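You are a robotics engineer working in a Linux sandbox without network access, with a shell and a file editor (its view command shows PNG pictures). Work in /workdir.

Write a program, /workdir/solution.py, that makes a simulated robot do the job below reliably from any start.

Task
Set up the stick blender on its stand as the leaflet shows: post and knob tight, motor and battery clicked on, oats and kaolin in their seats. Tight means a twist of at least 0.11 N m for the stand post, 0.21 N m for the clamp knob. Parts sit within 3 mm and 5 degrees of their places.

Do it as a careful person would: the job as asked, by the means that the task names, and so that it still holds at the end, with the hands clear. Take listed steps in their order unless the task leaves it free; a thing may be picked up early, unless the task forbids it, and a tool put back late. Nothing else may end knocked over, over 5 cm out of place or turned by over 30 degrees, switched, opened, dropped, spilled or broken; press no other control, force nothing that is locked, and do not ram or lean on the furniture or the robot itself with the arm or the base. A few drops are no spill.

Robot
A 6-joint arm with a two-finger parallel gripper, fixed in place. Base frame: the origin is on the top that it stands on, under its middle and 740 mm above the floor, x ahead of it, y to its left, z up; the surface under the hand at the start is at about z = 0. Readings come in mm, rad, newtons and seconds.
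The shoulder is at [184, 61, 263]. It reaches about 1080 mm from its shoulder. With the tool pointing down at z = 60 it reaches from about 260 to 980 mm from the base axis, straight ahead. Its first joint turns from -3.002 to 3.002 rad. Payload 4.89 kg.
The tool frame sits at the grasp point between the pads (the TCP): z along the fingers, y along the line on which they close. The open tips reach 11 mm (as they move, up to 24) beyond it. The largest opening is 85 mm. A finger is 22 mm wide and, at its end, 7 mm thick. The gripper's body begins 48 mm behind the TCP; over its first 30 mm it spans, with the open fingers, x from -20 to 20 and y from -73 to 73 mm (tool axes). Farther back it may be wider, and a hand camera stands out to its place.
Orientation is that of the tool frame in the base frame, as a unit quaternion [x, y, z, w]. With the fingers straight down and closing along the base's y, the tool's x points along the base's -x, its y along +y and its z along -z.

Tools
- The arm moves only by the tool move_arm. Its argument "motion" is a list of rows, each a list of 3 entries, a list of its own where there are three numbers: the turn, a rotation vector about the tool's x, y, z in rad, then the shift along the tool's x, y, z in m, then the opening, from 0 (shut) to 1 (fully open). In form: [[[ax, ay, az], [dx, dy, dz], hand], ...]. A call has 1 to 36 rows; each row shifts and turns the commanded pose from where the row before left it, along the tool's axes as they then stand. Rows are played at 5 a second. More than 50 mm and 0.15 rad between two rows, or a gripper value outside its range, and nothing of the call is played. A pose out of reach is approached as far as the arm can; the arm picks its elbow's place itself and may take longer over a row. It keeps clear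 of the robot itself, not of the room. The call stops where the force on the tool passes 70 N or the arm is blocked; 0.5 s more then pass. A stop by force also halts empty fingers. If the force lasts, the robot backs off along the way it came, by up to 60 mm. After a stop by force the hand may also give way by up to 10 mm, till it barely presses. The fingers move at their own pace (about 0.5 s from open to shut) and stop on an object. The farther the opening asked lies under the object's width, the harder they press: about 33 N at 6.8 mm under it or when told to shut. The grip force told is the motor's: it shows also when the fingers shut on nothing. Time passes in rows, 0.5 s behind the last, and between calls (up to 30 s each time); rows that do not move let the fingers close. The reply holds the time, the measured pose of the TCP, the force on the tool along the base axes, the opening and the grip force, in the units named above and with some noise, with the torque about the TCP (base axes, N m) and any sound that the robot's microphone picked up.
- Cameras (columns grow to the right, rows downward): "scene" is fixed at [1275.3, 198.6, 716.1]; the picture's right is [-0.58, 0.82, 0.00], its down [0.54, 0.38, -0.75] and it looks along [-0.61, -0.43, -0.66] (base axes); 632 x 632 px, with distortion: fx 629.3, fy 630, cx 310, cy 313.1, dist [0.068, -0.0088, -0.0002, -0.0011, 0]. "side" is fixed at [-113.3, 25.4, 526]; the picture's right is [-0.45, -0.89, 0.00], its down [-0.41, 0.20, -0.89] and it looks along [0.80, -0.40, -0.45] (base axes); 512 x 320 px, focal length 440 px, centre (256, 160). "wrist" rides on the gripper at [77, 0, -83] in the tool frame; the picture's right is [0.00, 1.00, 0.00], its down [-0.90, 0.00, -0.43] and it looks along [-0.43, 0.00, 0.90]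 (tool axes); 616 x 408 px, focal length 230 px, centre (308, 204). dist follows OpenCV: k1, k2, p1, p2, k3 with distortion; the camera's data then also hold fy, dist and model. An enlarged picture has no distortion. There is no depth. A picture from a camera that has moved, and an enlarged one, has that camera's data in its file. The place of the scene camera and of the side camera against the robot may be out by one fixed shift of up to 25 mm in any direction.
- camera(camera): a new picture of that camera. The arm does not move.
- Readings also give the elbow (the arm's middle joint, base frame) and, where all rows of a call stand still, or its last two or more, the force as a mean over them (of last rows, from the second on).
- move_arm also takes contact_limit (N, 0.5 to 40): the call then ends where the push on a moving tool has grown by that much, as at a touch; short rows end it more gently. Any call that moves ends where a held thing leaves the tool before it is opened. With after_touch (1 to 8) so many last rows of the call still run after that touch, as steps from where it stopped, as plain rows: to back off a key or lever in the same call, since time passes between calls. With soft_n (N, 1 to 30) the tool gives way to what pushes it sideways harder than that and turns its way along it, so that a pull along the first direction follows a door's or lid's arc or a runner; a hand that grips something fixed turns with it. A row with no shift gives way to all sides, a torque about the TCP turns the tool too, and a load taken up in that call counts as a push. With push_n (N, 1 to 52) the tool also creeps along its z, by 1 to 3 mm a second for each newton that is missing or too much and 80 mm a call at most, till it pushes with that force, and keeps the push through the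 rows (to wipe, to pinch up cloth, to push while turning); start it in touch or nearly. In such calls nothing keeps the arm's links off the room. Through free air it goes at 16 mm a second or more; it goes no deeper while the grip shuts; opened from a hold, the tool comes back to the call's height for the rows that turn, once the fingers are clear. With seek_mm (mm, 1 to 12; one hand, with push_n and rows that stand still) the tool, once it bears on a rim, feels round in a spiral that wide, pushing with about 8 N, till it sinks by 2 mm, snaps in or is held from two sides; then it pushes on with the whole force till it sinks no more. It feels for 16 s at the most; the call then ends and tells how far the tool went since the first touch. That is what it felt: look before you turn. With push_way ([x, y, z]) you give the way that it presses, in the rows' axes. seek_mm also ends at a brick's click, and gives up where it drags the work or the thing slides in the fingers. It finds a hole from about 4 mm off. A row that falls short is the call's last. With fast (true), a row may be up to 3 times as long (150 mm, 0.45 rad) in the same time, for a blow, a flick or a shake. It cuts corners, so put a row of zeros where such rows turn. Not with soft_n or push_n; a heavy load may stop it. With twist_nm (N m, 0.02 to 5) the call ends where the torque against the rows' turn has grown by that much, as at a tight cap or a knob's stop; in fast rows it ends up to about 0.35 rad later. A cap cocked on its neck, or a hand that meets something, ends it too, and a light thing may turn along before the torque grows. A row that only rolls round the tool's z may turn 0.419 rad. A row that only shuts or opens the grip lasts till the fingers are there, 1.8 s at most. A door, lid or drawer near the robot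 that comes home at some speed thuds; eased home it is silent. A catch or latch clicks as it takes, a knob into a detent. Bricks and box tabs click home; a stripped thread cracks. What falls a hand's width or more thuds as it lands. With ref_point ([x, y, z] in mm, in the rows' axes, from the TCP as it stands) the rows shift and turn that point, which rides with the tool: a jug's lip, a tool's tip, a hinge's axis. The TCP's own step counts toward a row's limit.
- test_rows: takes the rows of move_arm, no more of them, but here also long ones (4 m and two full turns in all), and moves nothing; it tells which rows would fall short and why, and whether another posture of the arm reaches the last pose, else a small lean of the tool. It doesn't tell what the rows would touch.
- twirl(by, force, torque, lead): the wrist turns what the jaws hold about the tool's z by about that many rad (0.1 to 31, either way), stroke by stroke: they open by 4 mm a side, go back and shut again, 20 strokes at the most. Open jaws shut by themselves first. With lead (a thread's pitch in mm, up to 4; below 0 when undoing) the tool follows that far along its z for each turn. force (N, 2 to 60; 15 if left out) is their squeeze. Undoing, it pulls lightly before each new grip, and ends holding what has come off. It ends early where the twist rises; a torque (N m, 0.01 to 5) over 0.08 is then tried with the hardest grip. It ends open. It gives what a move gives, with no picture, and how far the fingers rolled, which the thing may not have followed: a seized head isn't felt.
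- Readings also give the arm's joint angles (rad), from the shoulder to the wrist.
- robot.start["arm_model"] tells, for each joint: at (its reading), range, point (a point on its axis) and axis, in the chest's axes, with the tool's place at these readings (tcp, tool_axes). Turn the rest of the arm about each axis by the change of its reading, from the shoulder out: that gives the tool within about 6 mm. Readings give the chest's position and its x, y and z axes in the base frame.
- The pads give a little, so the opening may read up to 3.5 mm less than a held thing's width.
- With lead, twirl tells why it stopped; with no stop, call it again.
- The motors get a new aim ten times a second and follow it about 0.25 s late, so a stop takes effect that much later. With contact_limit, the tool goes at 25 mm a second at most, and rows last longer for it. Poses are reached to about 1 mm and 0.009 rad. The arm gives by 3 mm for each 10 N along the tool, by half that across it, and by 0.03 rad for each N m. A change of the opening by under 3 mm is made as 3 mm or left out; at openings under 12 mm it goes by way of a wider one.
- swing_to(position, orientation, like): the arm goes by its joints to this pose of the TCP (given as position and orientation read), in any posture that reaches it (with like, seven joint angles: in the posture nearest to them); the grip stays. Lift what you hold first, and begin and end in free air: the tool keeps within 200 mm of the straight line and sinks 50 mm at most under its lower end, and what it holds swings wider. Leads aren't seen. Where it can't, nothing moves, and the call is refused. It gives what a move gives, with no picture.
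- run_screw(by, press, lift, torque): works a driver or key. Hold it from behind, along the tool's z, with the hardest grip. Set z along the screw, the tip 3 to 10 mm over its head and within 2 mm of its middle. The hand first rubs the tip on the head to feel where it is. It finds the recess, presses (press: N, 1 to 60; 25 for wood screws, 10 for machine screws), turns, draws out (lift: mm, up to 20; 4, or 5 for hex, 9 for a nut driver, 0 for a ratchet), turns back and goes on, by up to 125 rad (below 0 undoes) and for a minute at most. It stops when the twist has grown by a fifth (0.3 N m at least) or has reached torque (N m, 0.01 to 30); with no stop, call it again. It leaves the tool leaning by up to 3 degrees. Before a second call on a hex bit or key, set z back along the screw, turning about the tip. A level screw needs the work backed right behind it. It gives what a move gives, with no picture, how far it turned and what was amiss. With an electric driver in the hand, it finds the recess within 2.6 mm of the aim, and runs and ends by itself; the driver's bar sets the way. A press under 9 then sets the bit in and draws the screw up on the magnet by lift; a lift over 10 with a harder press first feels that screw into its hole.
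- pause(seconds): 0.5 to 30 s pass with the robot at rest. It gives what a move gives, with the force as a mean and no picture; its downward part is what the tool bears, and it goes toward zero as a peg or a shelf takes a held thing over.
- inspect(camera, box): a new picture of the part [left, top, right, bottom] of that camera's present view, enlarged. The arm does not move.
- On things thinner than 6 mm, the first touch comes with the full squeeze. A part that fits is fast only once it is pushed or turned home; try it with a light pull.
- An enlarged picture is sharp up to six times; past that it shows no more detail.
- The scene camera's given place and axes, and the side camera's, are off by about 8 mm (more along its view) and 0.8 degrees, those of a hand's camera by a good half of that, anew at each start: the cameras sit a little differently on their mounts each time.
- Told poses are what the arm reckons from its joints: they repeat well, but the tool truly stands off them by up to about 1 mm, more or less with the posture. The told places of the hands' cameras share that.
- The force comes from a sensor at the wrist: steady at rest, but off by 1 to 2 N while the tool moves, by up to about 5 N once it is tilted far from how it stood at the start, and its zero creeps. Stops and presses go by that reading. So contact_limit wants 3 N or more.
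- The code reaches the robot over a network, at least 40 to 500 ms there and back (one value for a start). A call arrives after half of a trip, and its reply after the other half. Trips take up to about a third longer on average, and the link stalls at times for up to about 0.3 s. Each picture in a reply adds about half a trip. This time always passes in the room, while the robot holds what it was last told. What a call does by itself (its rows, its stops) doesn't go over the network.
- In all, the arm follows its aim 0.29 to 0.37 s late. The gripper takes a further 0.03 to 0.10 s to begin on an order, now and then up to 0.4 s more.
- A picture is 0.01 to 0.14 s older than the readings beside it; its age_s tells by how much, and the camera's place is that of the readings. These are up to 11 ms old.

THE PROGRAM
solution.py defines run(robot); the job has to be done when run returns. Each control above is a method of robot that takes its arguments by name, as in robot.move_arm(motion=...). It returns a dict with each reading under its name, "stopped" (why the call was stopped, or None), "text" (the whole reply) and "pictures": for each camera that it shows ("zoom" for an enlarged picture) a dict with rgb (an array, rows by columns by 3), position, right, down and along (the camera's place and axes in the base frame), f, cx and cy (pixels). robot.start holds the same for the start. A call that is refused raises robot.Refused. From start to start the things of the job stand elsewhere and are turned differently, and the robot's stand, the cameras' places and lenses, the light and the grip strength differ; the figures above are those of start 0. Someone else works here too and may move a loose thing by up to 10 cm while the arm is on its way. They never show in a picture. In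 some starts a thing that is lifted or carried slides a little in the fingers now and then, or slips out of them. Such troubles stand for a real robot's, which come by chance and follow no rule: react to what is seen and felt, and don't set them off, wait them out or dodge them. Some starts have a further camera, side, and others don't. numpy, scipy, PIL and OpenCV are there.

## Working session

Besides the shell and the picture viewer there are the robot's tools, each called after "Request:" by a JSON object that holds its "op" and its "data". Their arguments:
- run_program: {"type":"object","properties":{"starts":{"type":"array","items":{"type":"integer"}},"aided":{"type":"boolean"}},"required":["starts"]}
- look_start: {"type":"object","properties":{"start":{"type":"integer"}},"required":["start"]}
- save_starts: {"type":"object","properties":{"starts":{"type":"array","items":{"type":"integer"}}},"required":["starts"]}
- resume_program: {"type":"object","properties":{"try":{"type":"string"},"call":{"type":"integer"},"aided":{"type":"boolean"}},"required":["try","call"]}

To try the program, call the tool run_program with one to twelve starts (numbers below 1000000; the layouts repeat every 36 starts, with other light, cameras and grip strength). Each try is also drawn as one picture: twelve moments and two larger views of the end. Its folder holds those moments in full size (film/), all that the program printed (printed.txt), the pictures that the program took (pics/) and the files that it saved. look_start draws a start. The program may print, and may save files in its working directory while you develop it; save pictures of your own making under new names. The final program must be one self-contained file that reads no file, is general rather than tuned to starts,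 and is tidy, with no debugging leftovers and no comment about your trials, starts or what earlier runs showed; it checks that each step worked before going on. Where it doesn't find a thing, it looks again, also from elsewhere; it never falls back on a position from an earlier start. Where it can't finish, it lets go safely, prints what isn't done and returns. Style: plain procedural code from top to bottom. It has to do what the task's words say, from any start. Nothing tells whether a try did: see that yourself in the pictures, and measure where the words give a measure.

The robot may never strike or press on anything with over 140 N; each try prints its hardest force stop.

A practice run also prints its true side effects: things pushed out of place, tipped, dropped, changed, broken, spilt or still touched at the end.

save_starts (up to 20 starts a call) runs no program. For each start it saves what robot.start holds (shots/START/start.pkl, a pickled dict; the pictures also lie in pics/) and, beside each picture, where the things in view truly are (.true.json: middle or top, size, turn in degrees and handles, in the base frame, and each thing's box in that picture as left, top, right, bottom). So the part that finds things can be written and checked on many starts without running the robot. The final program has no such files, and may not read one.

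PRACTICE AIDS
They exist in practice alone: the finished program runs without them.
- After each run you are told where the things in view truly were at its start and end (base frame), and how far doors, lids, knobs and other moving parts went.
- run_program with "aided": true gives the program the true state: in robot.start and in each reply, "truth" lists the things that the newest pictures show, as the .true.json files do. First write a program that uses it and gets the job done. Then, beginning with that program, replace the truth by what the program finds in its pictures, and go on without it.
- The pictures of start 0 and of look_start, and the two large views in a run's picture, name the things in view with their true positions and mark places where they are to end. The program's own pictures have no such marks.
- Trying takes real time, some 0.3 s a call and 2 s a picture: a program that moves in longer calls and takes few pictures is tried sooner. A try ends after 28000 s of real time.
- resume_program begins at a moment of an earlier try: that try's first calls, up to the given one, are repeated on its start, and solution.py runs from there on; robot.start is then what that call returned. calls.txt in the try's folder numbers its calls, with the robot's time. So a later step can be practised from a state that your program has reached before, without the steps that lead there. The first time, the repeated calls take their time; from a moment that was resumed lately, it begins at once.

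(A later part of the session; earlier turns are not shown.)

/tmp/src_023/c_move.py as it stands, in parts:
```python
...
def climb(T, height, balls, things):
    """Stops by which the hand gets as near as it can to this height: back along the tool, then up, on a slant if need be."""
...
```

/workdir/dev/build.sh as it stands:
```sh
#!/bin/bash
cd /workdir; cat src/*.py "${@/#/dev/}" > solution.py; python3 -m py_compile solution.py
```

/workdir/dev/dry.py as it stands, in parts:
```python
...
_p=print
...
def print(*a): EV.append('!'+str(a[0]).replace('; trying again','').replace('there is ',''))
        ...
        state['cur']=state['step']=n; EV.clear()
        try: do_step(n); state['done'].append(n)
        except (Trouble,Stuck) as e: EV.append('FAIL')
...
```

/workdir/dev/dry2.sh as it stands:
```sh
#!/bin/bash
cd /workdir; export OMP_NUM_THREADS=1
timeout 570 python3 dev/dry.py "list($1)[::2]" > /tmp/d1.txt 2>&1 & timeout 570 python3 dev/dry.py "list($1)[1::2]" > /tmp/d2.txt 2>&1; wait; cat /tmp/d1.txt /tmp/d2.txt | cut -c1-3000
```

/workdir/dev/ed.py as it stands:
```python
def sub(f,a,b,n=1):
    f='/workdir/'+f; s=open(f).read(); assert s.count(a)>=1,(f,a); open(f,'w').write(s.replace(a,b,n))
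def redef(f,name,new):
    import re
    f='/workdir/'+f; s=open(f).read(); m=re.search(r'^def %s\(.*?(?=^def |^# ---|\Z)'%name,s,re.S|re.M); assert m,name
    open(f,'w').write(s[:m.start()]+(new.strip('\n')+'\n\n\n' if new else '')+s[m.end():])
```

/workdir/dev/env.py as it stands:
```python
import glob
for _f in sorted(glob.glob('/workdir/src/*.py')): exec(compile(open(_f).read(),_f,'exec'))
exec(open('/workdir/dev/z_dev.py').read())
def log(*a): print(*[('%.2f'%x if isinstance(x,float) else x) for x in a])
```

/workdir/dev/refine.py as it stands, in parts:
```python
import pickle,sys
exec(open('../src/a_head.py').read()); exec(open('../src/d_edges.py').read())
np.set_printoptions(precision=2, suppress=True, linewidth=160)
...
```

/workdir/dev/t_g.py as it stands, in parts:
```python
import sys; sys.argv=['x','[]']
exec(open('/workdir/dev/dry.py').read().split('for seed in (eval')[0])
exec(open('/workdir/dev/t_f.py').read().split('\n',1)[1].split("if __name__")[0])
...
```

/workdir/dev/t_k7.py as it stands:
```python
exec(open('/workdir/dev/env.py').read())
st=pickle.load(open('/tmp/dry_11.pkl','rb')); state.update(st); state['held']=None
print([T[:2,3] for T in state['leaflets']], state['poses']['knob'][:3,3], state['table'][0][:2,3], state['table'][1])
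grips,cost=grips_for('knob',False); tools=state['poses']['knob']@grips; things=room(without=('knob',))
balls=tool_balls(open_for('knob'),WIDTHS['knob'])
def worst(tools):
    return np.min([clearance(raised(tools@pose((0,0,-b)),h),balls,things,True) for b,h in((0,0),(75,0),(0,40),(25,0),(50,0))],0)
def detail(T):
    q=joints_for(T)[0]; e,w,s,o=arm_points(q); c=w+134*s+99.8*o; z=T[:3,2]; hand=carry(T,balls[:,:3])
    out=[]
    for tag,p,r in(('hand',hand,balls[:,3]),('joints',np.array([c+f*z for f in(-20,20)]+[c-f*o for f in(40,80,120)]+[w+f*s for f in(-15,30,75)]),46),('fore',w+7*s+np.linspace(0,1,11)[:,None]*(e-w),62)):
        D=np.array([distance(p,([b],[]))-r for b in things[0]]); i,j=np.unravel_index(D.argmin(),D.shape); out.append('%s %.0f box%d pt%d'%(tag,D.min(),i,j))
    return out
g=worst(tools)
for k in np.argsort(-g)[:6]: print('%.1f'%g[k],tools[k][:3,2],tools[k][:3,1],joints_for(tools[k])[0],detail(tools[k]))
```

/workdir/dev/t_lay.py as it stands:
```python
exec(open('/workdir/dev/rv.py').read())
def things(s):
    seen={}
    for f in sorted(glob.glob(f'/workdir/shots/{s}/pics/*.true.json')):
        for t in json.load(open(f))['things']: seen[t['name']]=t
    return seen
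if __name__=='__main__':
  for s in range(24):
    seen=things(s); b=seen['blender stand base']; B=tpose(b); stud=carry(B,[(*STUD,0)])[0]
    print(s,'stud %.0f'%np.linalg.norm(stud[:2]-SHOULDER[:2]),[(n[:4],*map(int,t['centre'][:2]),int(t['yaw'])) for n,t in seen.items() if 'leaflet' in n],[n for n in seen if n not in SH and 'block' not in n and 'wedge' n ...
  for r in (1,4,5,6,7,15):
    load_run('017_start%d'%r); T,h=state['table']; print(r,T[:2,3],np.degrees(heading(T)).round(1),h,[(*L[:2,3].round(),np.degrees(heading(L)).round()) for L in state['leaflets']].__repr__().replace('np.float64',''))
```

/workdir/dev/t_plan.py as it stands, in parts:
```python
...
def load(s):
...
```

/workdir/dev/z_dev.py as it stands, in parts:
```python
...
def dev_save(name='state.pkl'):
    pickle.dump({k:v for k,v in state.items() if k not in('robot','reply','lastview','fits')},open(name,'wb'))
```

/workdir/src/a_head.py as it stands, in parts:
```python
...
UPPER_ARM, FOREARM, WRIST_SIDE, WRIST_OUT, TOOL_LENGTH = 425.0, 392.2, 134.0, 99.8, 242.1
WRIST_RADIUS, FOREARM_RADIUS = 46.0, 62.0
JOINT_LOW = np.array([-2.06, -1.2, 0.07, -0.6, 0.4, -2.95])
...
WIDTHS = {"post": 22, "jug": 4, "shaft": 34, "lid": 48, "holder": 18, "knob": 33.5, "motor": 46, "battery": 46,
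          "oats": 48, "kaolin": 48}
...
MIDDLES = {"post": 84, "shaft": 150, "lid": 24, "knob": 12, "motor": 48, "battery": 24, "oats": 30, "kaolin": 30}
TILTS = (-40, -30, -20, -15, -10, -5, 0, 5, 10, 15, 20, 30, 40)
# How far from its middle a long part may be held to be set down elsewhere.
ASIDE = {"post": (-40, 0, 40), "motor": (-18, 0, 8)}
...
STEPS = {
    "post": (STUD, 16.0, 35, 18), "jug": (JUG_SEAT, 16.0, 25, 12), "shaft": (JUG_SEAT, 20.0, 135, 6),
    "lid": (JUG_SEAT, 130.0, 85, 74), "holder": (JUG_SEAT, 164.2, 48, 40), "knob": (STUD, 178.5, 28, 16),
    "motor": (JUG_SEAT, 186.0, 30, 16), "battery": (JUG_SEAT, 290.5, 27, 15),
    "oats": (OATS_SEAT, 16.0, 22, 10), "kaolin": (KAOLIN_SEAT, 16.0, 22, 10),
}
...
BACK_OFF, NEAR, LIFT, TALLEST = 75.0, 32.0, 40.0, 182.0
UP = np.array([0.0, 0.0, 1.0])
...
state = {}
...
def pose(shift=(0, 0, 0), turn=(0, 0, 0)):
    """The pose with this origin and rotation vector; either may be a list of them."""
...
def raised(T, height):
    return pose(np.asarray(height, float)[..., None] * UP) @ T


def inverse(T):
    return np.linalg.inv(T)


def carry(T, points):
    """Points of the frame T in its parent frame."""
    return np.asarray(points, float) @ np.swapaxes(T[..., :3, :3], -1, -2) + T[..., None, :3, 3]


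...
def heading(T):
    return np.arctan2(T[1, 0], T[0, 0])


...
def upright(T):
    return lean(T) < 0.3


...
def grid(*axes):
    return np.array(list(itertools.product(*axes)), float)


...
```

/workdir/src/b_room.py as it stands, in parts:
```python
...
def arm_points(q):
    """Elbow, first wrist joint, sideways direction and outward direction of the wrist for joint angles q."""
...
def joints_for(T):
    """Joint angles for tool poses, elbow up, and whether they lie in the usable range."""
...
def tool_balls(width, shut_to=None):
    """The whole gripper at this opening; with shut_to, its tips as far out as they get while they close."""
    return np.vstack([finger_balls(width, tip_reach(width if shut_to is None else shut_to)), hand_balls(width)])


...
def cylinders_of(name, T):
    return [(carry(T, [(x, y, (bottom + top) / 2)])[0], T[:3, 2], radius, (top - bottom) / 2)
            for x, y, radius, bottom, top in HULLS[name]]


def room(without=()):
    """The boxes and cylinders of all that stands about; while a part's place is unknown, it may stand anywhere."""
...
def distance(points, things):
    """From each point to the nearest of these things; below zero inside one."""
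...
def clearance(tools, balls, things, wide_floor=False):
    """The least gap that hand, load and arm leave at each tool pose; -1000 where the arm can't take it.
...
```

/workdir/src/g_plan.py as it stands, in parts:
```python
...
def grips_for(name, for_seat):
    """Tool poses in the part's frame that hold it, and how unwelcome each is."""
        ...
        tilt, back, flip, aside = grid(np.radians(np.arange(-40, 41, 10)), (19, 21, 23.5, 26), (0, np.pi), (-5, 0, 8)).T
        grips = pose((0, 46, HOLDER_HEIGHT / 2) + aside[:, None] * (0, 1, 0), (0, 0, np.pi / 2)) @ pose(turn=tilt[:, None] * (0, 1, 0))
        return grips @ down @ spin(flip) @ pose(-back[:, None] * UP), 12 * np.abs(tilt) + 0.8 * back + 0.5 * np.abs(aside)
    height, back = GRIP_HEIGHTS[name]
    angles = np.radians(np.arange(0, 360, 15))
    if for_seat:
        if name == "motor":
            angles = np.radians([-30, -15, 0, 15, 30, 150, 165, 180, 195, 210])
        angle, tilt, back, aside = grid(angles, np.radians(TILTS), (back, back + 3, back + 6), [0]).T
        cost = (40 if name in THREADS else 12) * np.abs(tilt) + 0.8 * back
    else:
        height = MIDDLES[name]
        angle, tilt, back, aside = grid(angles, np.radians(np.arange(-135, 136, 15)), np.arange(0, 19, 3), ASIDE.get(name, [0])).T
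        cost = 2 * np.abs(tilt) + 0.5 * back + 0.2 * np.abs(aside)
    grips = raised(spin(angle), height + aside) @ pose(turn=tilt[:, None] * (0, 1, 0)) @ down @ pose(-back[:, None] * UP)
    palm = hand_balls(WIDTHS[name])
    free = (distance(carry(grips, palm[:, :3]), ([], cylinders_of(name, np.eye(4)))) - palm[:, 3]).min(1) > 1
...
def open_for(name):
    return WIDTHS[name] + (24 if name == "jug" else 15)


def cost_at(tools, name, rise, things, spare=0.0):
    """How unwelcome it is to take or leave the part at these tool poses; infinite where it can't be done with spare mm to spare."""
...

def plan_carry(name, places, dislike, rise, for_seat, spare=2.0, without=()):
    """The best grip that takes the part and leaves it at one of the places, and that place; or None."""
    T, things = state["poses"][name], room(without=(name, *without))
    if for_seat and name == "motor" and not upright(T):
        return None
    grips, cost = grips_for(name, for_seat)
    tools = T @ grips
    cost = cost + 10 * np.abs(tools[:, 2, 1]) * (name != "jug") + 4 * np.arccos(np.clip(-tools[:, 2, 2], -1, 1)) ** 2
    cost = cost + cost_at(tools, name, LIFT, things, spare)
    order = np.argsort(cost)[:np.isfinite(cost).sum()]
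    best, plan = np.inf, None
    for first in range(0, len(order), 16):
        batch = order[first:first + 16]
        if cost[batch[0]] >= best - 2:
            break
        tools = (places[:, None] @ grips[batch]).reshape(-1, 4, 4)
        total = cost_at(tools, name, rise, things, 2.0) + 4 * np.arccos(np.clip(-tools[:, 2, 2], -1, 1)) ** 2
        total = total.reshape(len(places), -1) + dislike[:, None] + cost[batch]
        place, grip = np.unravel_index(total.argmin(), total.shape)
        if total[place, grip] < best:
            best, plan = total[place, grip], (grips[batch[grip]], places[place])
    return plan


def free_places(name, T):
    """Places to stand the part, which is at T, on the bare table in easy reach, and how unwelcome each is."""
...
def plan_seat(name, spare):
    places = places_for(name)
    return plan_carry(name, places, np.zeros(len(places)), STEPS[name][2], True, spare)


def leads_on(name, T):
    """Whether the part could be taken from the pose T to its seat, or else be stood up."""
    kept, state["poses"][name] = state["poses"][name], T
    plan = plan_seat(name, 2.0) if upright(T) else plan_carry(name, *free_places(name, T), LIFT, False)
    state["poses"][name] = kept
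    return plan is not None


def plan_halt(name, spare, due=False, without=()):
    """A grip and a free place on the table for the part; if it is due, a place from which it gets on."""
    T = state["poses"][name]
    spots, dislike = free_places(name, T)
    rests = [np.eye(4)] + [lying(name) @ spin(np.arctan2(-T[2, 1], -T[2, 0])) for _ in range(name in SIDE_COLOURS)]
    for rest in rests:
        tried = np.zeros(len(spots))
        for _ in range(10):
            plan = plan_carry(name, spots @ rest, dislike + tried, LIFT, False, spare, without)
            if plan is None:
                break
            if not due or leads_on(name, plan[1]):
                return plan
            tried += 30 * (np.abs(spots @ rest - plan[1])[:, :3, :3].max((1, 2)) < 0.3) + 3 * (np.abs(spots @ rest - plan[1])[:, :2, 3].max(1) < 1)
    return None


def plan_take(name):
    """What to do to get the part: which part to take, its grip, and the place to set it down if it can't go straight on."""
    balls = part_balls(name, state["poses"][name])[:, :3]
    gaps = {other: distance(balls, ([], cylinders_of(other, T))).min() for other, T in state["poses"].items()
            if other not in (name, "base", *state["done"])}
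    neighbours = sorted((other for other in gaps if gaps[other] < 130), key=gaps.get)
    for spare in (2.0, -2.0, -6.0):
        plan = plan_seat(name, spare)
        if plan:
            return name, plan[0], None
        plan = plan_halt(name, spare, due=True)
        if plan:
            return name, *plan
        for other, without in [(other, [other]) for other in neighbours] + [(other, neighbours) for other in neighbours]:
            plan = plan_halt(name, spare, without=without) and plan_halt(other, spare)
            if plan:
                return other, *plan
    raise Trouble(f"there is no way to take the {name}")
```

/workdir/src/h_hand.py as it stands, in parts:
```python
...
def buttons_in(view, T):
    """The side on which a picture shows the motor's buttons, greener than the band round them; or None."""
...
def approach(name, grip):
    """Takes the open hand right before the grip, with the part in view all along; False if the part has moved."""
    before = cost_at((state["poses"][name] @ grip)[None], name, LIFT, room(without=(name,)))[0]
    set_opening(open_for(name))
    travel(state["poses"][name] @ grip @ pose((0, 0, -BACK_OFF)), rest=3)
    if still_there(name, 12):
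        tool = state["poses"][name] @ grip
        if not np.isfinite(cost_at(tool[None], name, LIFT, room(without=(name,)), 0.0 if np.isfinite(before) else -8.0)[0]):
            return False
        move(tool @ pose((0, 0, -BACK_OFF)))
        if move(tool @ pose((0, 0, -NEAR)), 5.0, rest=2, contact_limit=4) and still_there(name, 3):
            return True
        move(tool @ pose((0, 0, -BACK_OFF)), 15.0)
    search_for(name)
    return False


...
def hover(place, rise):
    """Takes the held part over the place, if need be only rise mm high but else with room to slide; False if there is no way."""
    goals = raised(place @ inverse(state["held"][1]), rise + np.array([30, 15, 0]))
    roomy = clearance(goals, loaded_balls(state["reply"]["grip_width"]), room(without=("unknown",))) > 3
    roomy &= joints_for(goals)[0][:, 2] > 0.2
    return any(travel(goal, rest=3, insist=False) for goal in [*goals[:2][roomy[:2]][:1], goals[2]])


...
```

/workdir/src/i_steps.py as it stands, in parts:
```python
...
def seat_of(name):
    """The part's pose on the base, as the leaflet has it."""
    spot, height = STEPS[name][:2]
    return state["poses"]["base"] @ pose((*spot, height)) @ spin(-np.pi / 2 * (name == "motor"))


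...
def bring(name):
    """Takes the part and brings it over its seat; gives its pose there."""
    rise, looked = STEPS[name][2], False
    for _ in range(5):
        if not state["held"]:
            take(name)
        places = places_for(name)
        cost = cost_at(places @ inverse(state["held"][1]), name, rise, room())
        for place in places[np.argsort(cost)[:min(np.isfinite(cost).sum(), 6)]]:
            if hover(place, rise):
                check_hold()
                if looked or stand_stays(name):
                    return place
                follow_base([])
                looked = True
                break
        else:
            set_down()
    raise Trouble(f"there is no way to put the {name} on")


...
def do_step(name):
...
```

View /tmp/b.png

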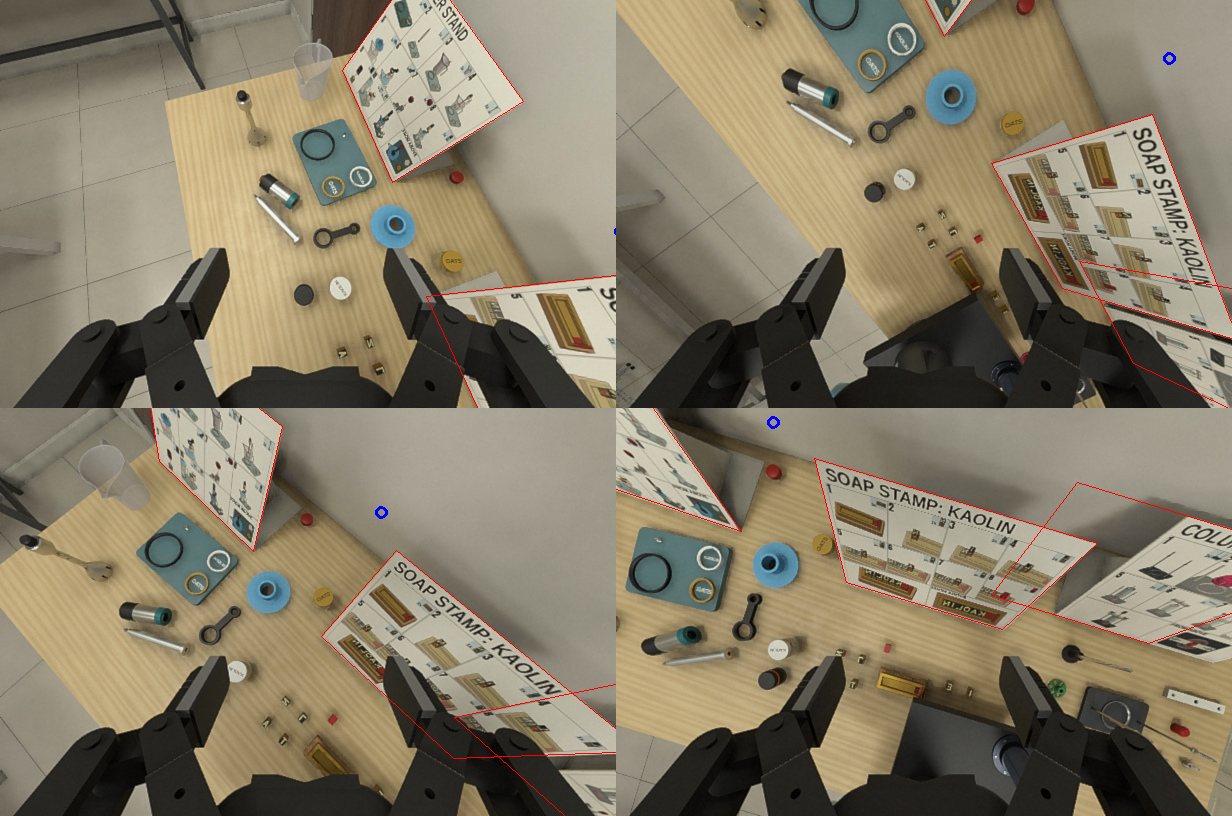

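```bash
cd /workdir; grep "TRUTH.*leaflet" runs/02[1-3]_start*/log.txt | sed -E 's/ +/ /g' | cut -c1-170; cat > /tmp/p.py <<'E'
exec(open('/workdir/dev/ed.py').read())
sub('src/a_head.py','46.0, 62.0','43.0, 61.0')
sub('src/g_plan.py','for spare in (2.0, -2.0, -6.0):','for spare in (2.0, -2.0, -6.0, -10.0):')
sub('src/h_hand.py','0.0 if np.isfinite(before) else -8.0','0.0 if np.isfinite(before) else -12.0')
E
python3 /tmp/p.py; sed -i 's/\[\]))-r for b/[]))-r for b/; s/),46),/),43),/; s/(e-w),62)/(e-w),61)/' dev/t_k7.py; python3 dev/t_k7.py | tail -4 | cut -c1-200; time dev/dry2.sh "(11,18,20)"
```

```text
runs/023_start79/log.txt:1254.8 TRUTH soap stamp leaflet [ 185. -517. 133. 180. 0.] -> [ 157. -521. 133. 178. 0.]
-10.5 [ 0. -0. -1.] [0.5  0.87 0.  ] [-0.98  1.2   0.77  1.97  1.57 -0.46] ['hand -8 box11 pt23', 'joints -8 box2 pt1', 'fore -6 box5 pt2']
-10.5 [-0. -0. -1.] [ 0.97 -0.26  0.  ] [-0.98  1.2   0.77  1.97  1.57  0.85] ['hand -8 box2 pt34', 'joints -8 box2 pt1', 'fore -6 box5 pt2']
-10.5 [-0. -0. -1.] [ 1. -0.  0.] [-0.98  1.2   0.77  1.97  1.57  0.59] ['hand -6 box11 pt22', 'joints -8 box2 pt1', 'fore -6 box5 pt2']
-10.5 [ 0. -0. -1.] [0.87 0.5  0.  ] [-0.98  1.2   0.77  1.97  1.57  0.07] ['hand -1 box2 pt26', 'joints -8 box2 pt1', 'fore -6 box5 pt2']
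11 L7 jug[2 ] knob[0 !no free way for the arm FAIL]; 20 L3 motor[3 ]; 
real	9m30.042s
user	10m25.914s
sys	0m2.718s
```

```bash
cd /workdir; cat > dev/t_h.py <<'E'
import sys,faulthandler
src=open('/workdir/dev/dry.py').read().replace("try: do_step(n);","try: _p(n,'%.0f'%(time.process_time()-t0),end=' ',flush=True); dev_save(f'/tmp/pre_{seed}.pkl'); do_step(n);")
faulthandler.dump_traceback_later(100,exit=True)
exec(src)
E
OMP_NUM_THREADS=1 python3 dev/t_h.py "[18]" 2>&1 | cut -c1-150 | head -20; cat dev/t_e.py | head -30
```

```text
post 0 jug 3 shaft 6 lid 7 holder 10 knob 11 motor 12 battery 19 oats 21 Timeout (0:01:40)!
Thread 0x00007f82c5713780 (most recent call first):
  File "/workdir/src/b_room.py", line 121 in distance
  File "/workdir/src/b_room.py", line 158 in clearance
  File "/workdir/src/g_plan.py", line 56 in cost_at
  File "/workdir/src/g_plan.py", line 81 in plan_carry
  File "/workdir/src/g_plan.py", line 112 in plan_seat
  File "/workdir/src/g_plan.py", line 118 in leads_on
  File "/workdir/src/g_plan.py", line 134 in plan_halt
  File "/workdir/src/g_plan.py", line 150 in plan_take
  File "/workdir/src/h_hand.py", line 200 in take
  File "/workdir/src/i_steps.py", line 200 in bring
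  File "/workdir/src/i_steps.py", line 220 in put_on
  File "/workdir/src/i_steps.py", line 267 in do_step
  File "<string>", line 85 in <module>
  File "/workdir/dev/t_h.py", line 4 in <module>
exec(open('/workdir/dev/rv.py').read())
import sys
def ld(s):
    st=pickle.load(open(f'/tmp/dry_{s}.pkl','rb')); state.clear(); state.update(st); state['reply']={'time_s':0,'grip_width':45}; return st['cur']
for s in sys.argv[1:]:
    n=ld(s)
    if state['held']: print(s,n,'held',state['tool'][:3,3],state['tool'][:3,2],joints_for(state['tool'])[0],clearance(state['tool'][None],loaded_balls(45),room())); continue
    T=state['poses'][n]; th=room(without=(n,)); mid=carry(T,[(0,46*(n=='holder'),MIDDLES.get(n,0))])[0]
    g,c=grips_for(n,True); tools=T@g; balls=tool_balls(open_for(n),WIDTHS[n])
    f=lambda th:np.isfinite(cost_at(tools,n,LIFT,th,2.)).sum()
    nb=sorted((round(float(distance(mid[None],([],cylinders_of(k,U)))[0])),k) for k,U in state['poses'].items() if k not in(n,'base'))[:3]
    print(s,n,mid.round(),'R%.0f'%np.linalg.norm(mid[:2]-SHOULDER[:2]),'ok',f(th),'nofix',f((th[0][:2],th[1])),'nocyl',f((th[0],[])),'none',f(([],[])),'bestgap %.1f'%clearance(tools,balls,th,True).max(),'fix %.0f'%distance(mid[None],(state['fixtures'],[]))[0],'base %.0f'%distance(mid[None],(th[0][-1:],[]))[0],nb,'clut %.0f'%distance(mid[None],([],state['clutter']))[0],'tool',state['tool'][:3,3].round())
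```

```bash
cd /workdir; cat > /tmp/t.py <<'E'
exec(open('/workdir/dev/env.py').read())
st=pickle.load(open('/tmp/pre_18.pkl','rb')); state.update(st); state['held']=None; state['reply']={'time_s':0,'grip_width':45}
n='oats'; print(state['poses']['base'][:3,3],np.degrees(heading(state['poses']['base'])),seat_of(n)[:3,3],state['poses'][n][:3,3],[T[:2,3] for T in state['leaflets']])
grips,cost=grips_for(n,True); tools=seat_of(n)@grips; things=room(without=(n,)); balls=tool_balls(open_for(n),WIDTHS[n])
def detail(T):
    q=joints_for(T)[0]; e,w,s,o=arm_points(q); c=w+134*s+99.8*o; z=T[:3,2]; hand=carry(T,balls[:,:3]); out=[]
    for tag,p,r in(('hand',hand,balls[:,3]),('joints',np.array([c+f*z for f in(-20,20)]+[c-f*o for f in(40,80,120)]+[w+f*s for f in(-15,30,75)]),43),('fore',w+7*s+np.linspace(0,1,11)[:,None]*(e-w),61)):
        D=np.array([distance(p,([b],[]))-r for b in things[0]]+[distance(p,([],cylinders_of(k,U)))-r for k,U in state['poses'].items() if k not in(n,'base')]); i,j=np.unravel_index(D.argmin(),D.shape)
        out.append('%s %.0f %s pt%d'%(tag,D.min(),(list(range(len(things[0])))+[k for k in state['poses'] if k not in(n,'base')])[i],j))
    return out
g=np.min([clearance(raised(tools@pose((0,0,-b)),h),balls,things,True) for b,h in((0,0),(75,0),(0,22),(25,0),(50,0))],0)
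for k in np.argsort(-g)[:5]: print('%.1f'%g[k],tools[k][:3,2],tools[k][:3,1],joints_for(tools[k])[0],detail(tools[k]))
E
python3 /tmp/t.py | cut -c1-220
```

```text
[ 751. -307.    0.] -10.999999999999998 [ 823.25 -357.72   16.  ] [ 405.  -125.     0.5] [array([ 663.51, -491.87]), array([ 129.46, -416.95]), array([-276.36, -485.8 ])]
3.8 [-0.02  0.34 -0.94] [1.   0.07 0.  ] [-0.67  1.23  0.59  1.57  1.32  0.8 ] ['hand 9 jug pt18', 'joints 4 battery pt4', 'fore 52 battery pt2']
3.8 [-0.02  0.34 -0.94] [-1.   -0.07  0.  ] [-0.67  1.23  0.59  1.57  1.32 -2.35] ['hand 9 jug pt3', 'joints 4 battery pt4', 'fore 52 battery pt2']
3.5 [ 0.1   0.49 -0.87] [-0.98  0.19  0.  ] [-0.73  1.22  0.63  1.57  1.13 -2.17] ['hand 3 jug pt5', 'joints 21 battery pt4', 'fore 64 2 pt0']
3.5 [ 0.1   0.49 -0.87] [ 0.98 -0.19  0.  ] [-0.73  1.22  0.63  1.57  1.13  0.97] ['hand 3 jug pt16', 'joints 21 battery pt4', 'fore 64 2 pt0']
3.0 [-0.02  0.34 -0.94] [1.   0.07 0.  ] [-0.67  1.23  0.59  1.58  1.32  0.8 ] ['hand 9 jug pt18', 'joints 3 battery pt4', 'fore 52 battery pt2']
```

```bash
cd /workdir; cat > /tmp/p.py <<'E'
exec(open('/workdir/dev/ed.py').read())
sub('src/a_head.py','TILTS = (-40, -30, -20, -15, -10, -5, 0, 5, 10, 15, 20, 30, 40)\n','# The gaps asked for round the hand and the arm beyond the least, as the room gets tighter.\nSPARES = (2.0, -2.0, -6.0, -10.0)\n')
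sub('src/g_plan.py','np.radians(TILTS)','np.radians(np.arange(-40, 41, 5))')
sub('src/g_plan.py','for spare in (2.0, -2.0, -6.0, -10.0):','for spare in SPARES:')
sub('src/g_plan.py','''def plan_carry(name, places, dislike, rise, for_seat, spare=2.0, without=()):''','''def spare_at_seat(name):
    """The widest of the gaps that some grip leaves at the part's seat."""
    tools, things = seat_of(name) @ grips_for(name, True)[0], room(without=(name, "unknown"))
    return next((spare for spare in SPARES if np.isfinite(cost_at(tools, name, STEPS[name][2], things, spare + 1)).any()), SPARES[-1])


def plan_carry(name, places, dislike, for_seat, spare=SPARES[0], without=()):''')
sub('src/g_plan.py','''    best, plan = np.inf, None
    for first in range(0, len(order), 16):''','''    rise, spare_there = (STEPS[name][2], spare_at_seat(name)) if for_seat and len(order) else (LIFT, SPARES[0])
    best, plan = np.inf, None
    for first in range(0, len(order), 16):''')
sub('src/g_plan.py','total = cost_at(tools, name, rise, things, 2.0)','total = cost_at(tools, name, rise, things, spare_there)')
sub('src/g_plan.py','np.zeros(len(places)), STEPS[name][2], True, spare)','np.zeros(len(places)), True, spare)')
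sub('src/g_plan.py','plan_seat(name, 2.0) if upright(T) else plan_carry(name, *free_places(name, T), LIFT, False)','plan_seat(name, SPARES[0]) if upright(T) else plan_carry(name, *free_places(name, T), False)')
sub('src/g_plan.py','dislike + tried, LIFT, False, spare, without)','dislike + tried, False, spare, without)')
sub('src/i_steps.py','cost = cost_at(places @ inverse(state["held"][1]), name, rise, room())','cost = cost_at(places @ inverse(state["held"][1]), name, rise, room(), spare_at_seat(name) - 3)')
E
python3 /tmp/p.py; cat > /tmp/t.py <<'E'
exec(open('/workdir/dev/env.py').read())
st=pickle.load(open('/tmp/dry_11.pkl','rb')); state.update(st); state['held']=None; state['reply']={'time_s':0,'grip_width':48.5}
n='knob'; t=time.process_time(); part,grip,halt=plan_take(n); print(time.process_time()-t,part,halt is None)
T=state['poses'][n]@grip; goal=T@pose((0,0,-75)); print(T[:3,3],T[:3,2],T[:3,1],state['tool'][:3,3])
things=room(); balls=tool_balls(48.5)
def detail(T):
    q=joints_for(T)[0]; e,w,s,o=arm_points(q); c=w+134*s+99.8*o; z=T[:3,2]; hand=carry(T,balls[:,:3]); out=[]
    for tag,p,r in(('hand',hand,balls[:,3]),('joints',np.array([c+f*z for f in(-20,20)]+[c-f*o for f in(40,80,120)]+[w+f*s for f in(-15,30,75)]),43),('fore',w+7*s+np.linspace(0,1,11)[:,None]*(e-w),61)):
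        D=np.array([distance(p,([b],[]))-r for b in things[0]]); i,j=np.unravel_index(D.argmin(),D.shape); out.append('%s %.0f box%d pt%d'%(tag,D.min(),i,j))
    return q[2].round(2),out
for h in range(-75,300,35): print(h,detail(raised(goal,h)))
print([s[:3,3] for s in climb(goal,300,balls,things)])
E
python3 /tmp/t.py | cut -c1-200
```

```text
1.916391149 knob True
[ 647.98 -636.74   25.95] [ 0.02 -0.08 -1.  ] [0.97 0.26 0.  ] [ 753.06 -372.4   330.98]
-75 (np.float64(0.92), ['hand -3 box2 pt26', 'joints -1 box2 pt1', 'fore -5 box5 pt2'])
-40 (np.float64(0.92), ['hand -4 box2 pt26', 'joints 1 box2 pt1', 'fore 12 box5 pt1'])
-5 (np.float64(0.91), ['hand -4 box2 pt27', 'joints 19 box2 pt1', 'fore 32 box11 pt0'])
30 (np.float64(0.88), ['hand -20 box2 pt32', 'joints 37 box11 pt5', 'fore 32 box11 pt0'])
65 (np.float64(0.85), ['hand -29 box2 pt32', 'joints 37 box11 pt5', 'fore 32 box11 pt0'])
100 (np.float64(0.81), ['hand -21 box2 pt31', 'joints 37 box11 pt5', 'fore 32 box11 pt0'])
135 (np.float64(0.75), ['hand -12 box2 pt9', 'joints 37 box11 pt5', 'fore 32 box11 pt0'])
170 (np.float64(0.68), ['hand -0 box2 pt5', 'joints 37 box11 pt5', 'fore 32 box11 pt0'])
205 (np.float64(0.59), ['hand 13 box11 pt22', 'joints 37 box11 pt5', 'fore 32 box11 pt0'])
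240 (np.float64(0.46), ['hand 13 box11 pt22', 'joints 37 box11 pt5', 'fore 32 box11 pt0'])
275 (np.float64(0.27), ['hand 13 box11 pt22', 'joints 37 box11 pt5', 'fore 32 box11 pt0'])
[array([ 646.29, -630.42,  100.66]), array([ 646.29, -630.42,  100.66]), array([ 646.29, -634.1 ,  111.15])]
```

```bash
cd /workdir; cat > /tmp/p.py <<'E'
exec(open('/workdir/dev/ed.py').read())
redef('src/c_move.py','climb','''
def climb(T, height, balls, things):
    """Stops by which the hand gets as near as it can to this height: back along the tool and aside, then up, maybe on a slant."""
    here, exits = clearance(T[None], balls, things)[0], [(0.0, [T])]
    sides = grid((0, -1, 1), (0, -1, 1), [0])
    options = [(0, 0, sides[0])] + [(step, slant, side) for step, slant in ((0, 0.35), (30, 0), (30, 0.35)) for side in sides[1:]]
    for back, (step, slant, side) in itertools.product((0, 45, 90), options):
        first = pose(step * side) @ T @ pose((0, 0, -back))
        rises = np.linspace(0, max(height - first[2, 3], 1), 20)
        way = np.concatenate([pose(np.linspace(0, 1, 6)[:, None] * (first - T)[:3, 3]) @ T,
                              pose(rises[:, None] * (UP + slant * side)) @ first])
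        gaps = clearance(way, balls, things)
        count = np.cumprod((gaps > min(here - 2, 6)) & (joints_for(way)[0][:, 2] > 0.15)).sum()
        if count > 6:
            trouble = 0.1 * back + (20 * slant + 0.2 * step) * np.linalg.norm(side)
            exits.append((way[count - 1, 2, 3] + 2 * np.minimum(gaps[:count], 40).mean() - trouble, [T, first, way[count - 1]]))
    return max(exits, key=lambda choice: choice[0])[1]
''')
E
python3 /tmp/p.py; python3 /tmp/t.py | tail -1| cut -c1-200;  time dev/dry2.sh "(11,18)"
```

```text
[array([ 646.29, -630.42,  100.66]), array([ 616.29, -630.42,  100.66]), array([ 546.52, -630.42,  300.  ])]
11 L7 jug[2 ]; 18 L23 jug[2 ]; 
real	0m55.314s
user	1m34.713s
sys	0m1.060s
```

```bash
cd /workdir; time dev/dry2.sh "[s for s in range(21) if s not in (11,18)]"
```

```text
0 L1 jug[2 ]; .; .; .; 8 L16 jug[2 ]; .; 13 L20 motor[3 ]; .; 17 L12 motor[3 ]; 20 L3 motor[3 ]; .; 3 L8 motor[3 ]; .; .; .; .; .; 16 L21 motor[3 ]; 19 L0 oats[2 ]; 
real	6m8.382s
user	11m49.706s
sys	0m3.226s
```

```bash
cd /workdir; dev/build.sh z_dev.py; rm -rf /tmp/src_025; cp -r src /tmp/src_025; cat dev/fin.py
```

```text
# fin.py RUN... : end offsets from the dev log's last truth
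exec(open('/workdir/dev/rv.py').read())
import sys
for run in sys.argv[1:]:
    st=pickle.load(open(f'/workdir/runs/{run}/state.pkl','rb')); tr=st['truth']; b=tr['base']; B=pose((*b[:2],0),(0,0,np.radians(b[3]))); out=[]
    for n in st['done']:
        t=tr[n]; want={'jug':(-57.6-4.5,-25),'holder':(-57.6,-25+37.25)}.get(n,STEPS[n][0]); o=carry(inverse(B),[t[:3]])[0][:2]-want
        out.append('%s %.1f,%.1f'%(n[:3],*o)+(' y%d'%((t[3]-b[3]+180)%360-180) if n in('jug','holder','motor') else '')+(' t%d'%t[4] if t[4] else ''))
    print(run,' | '.join(out))
```

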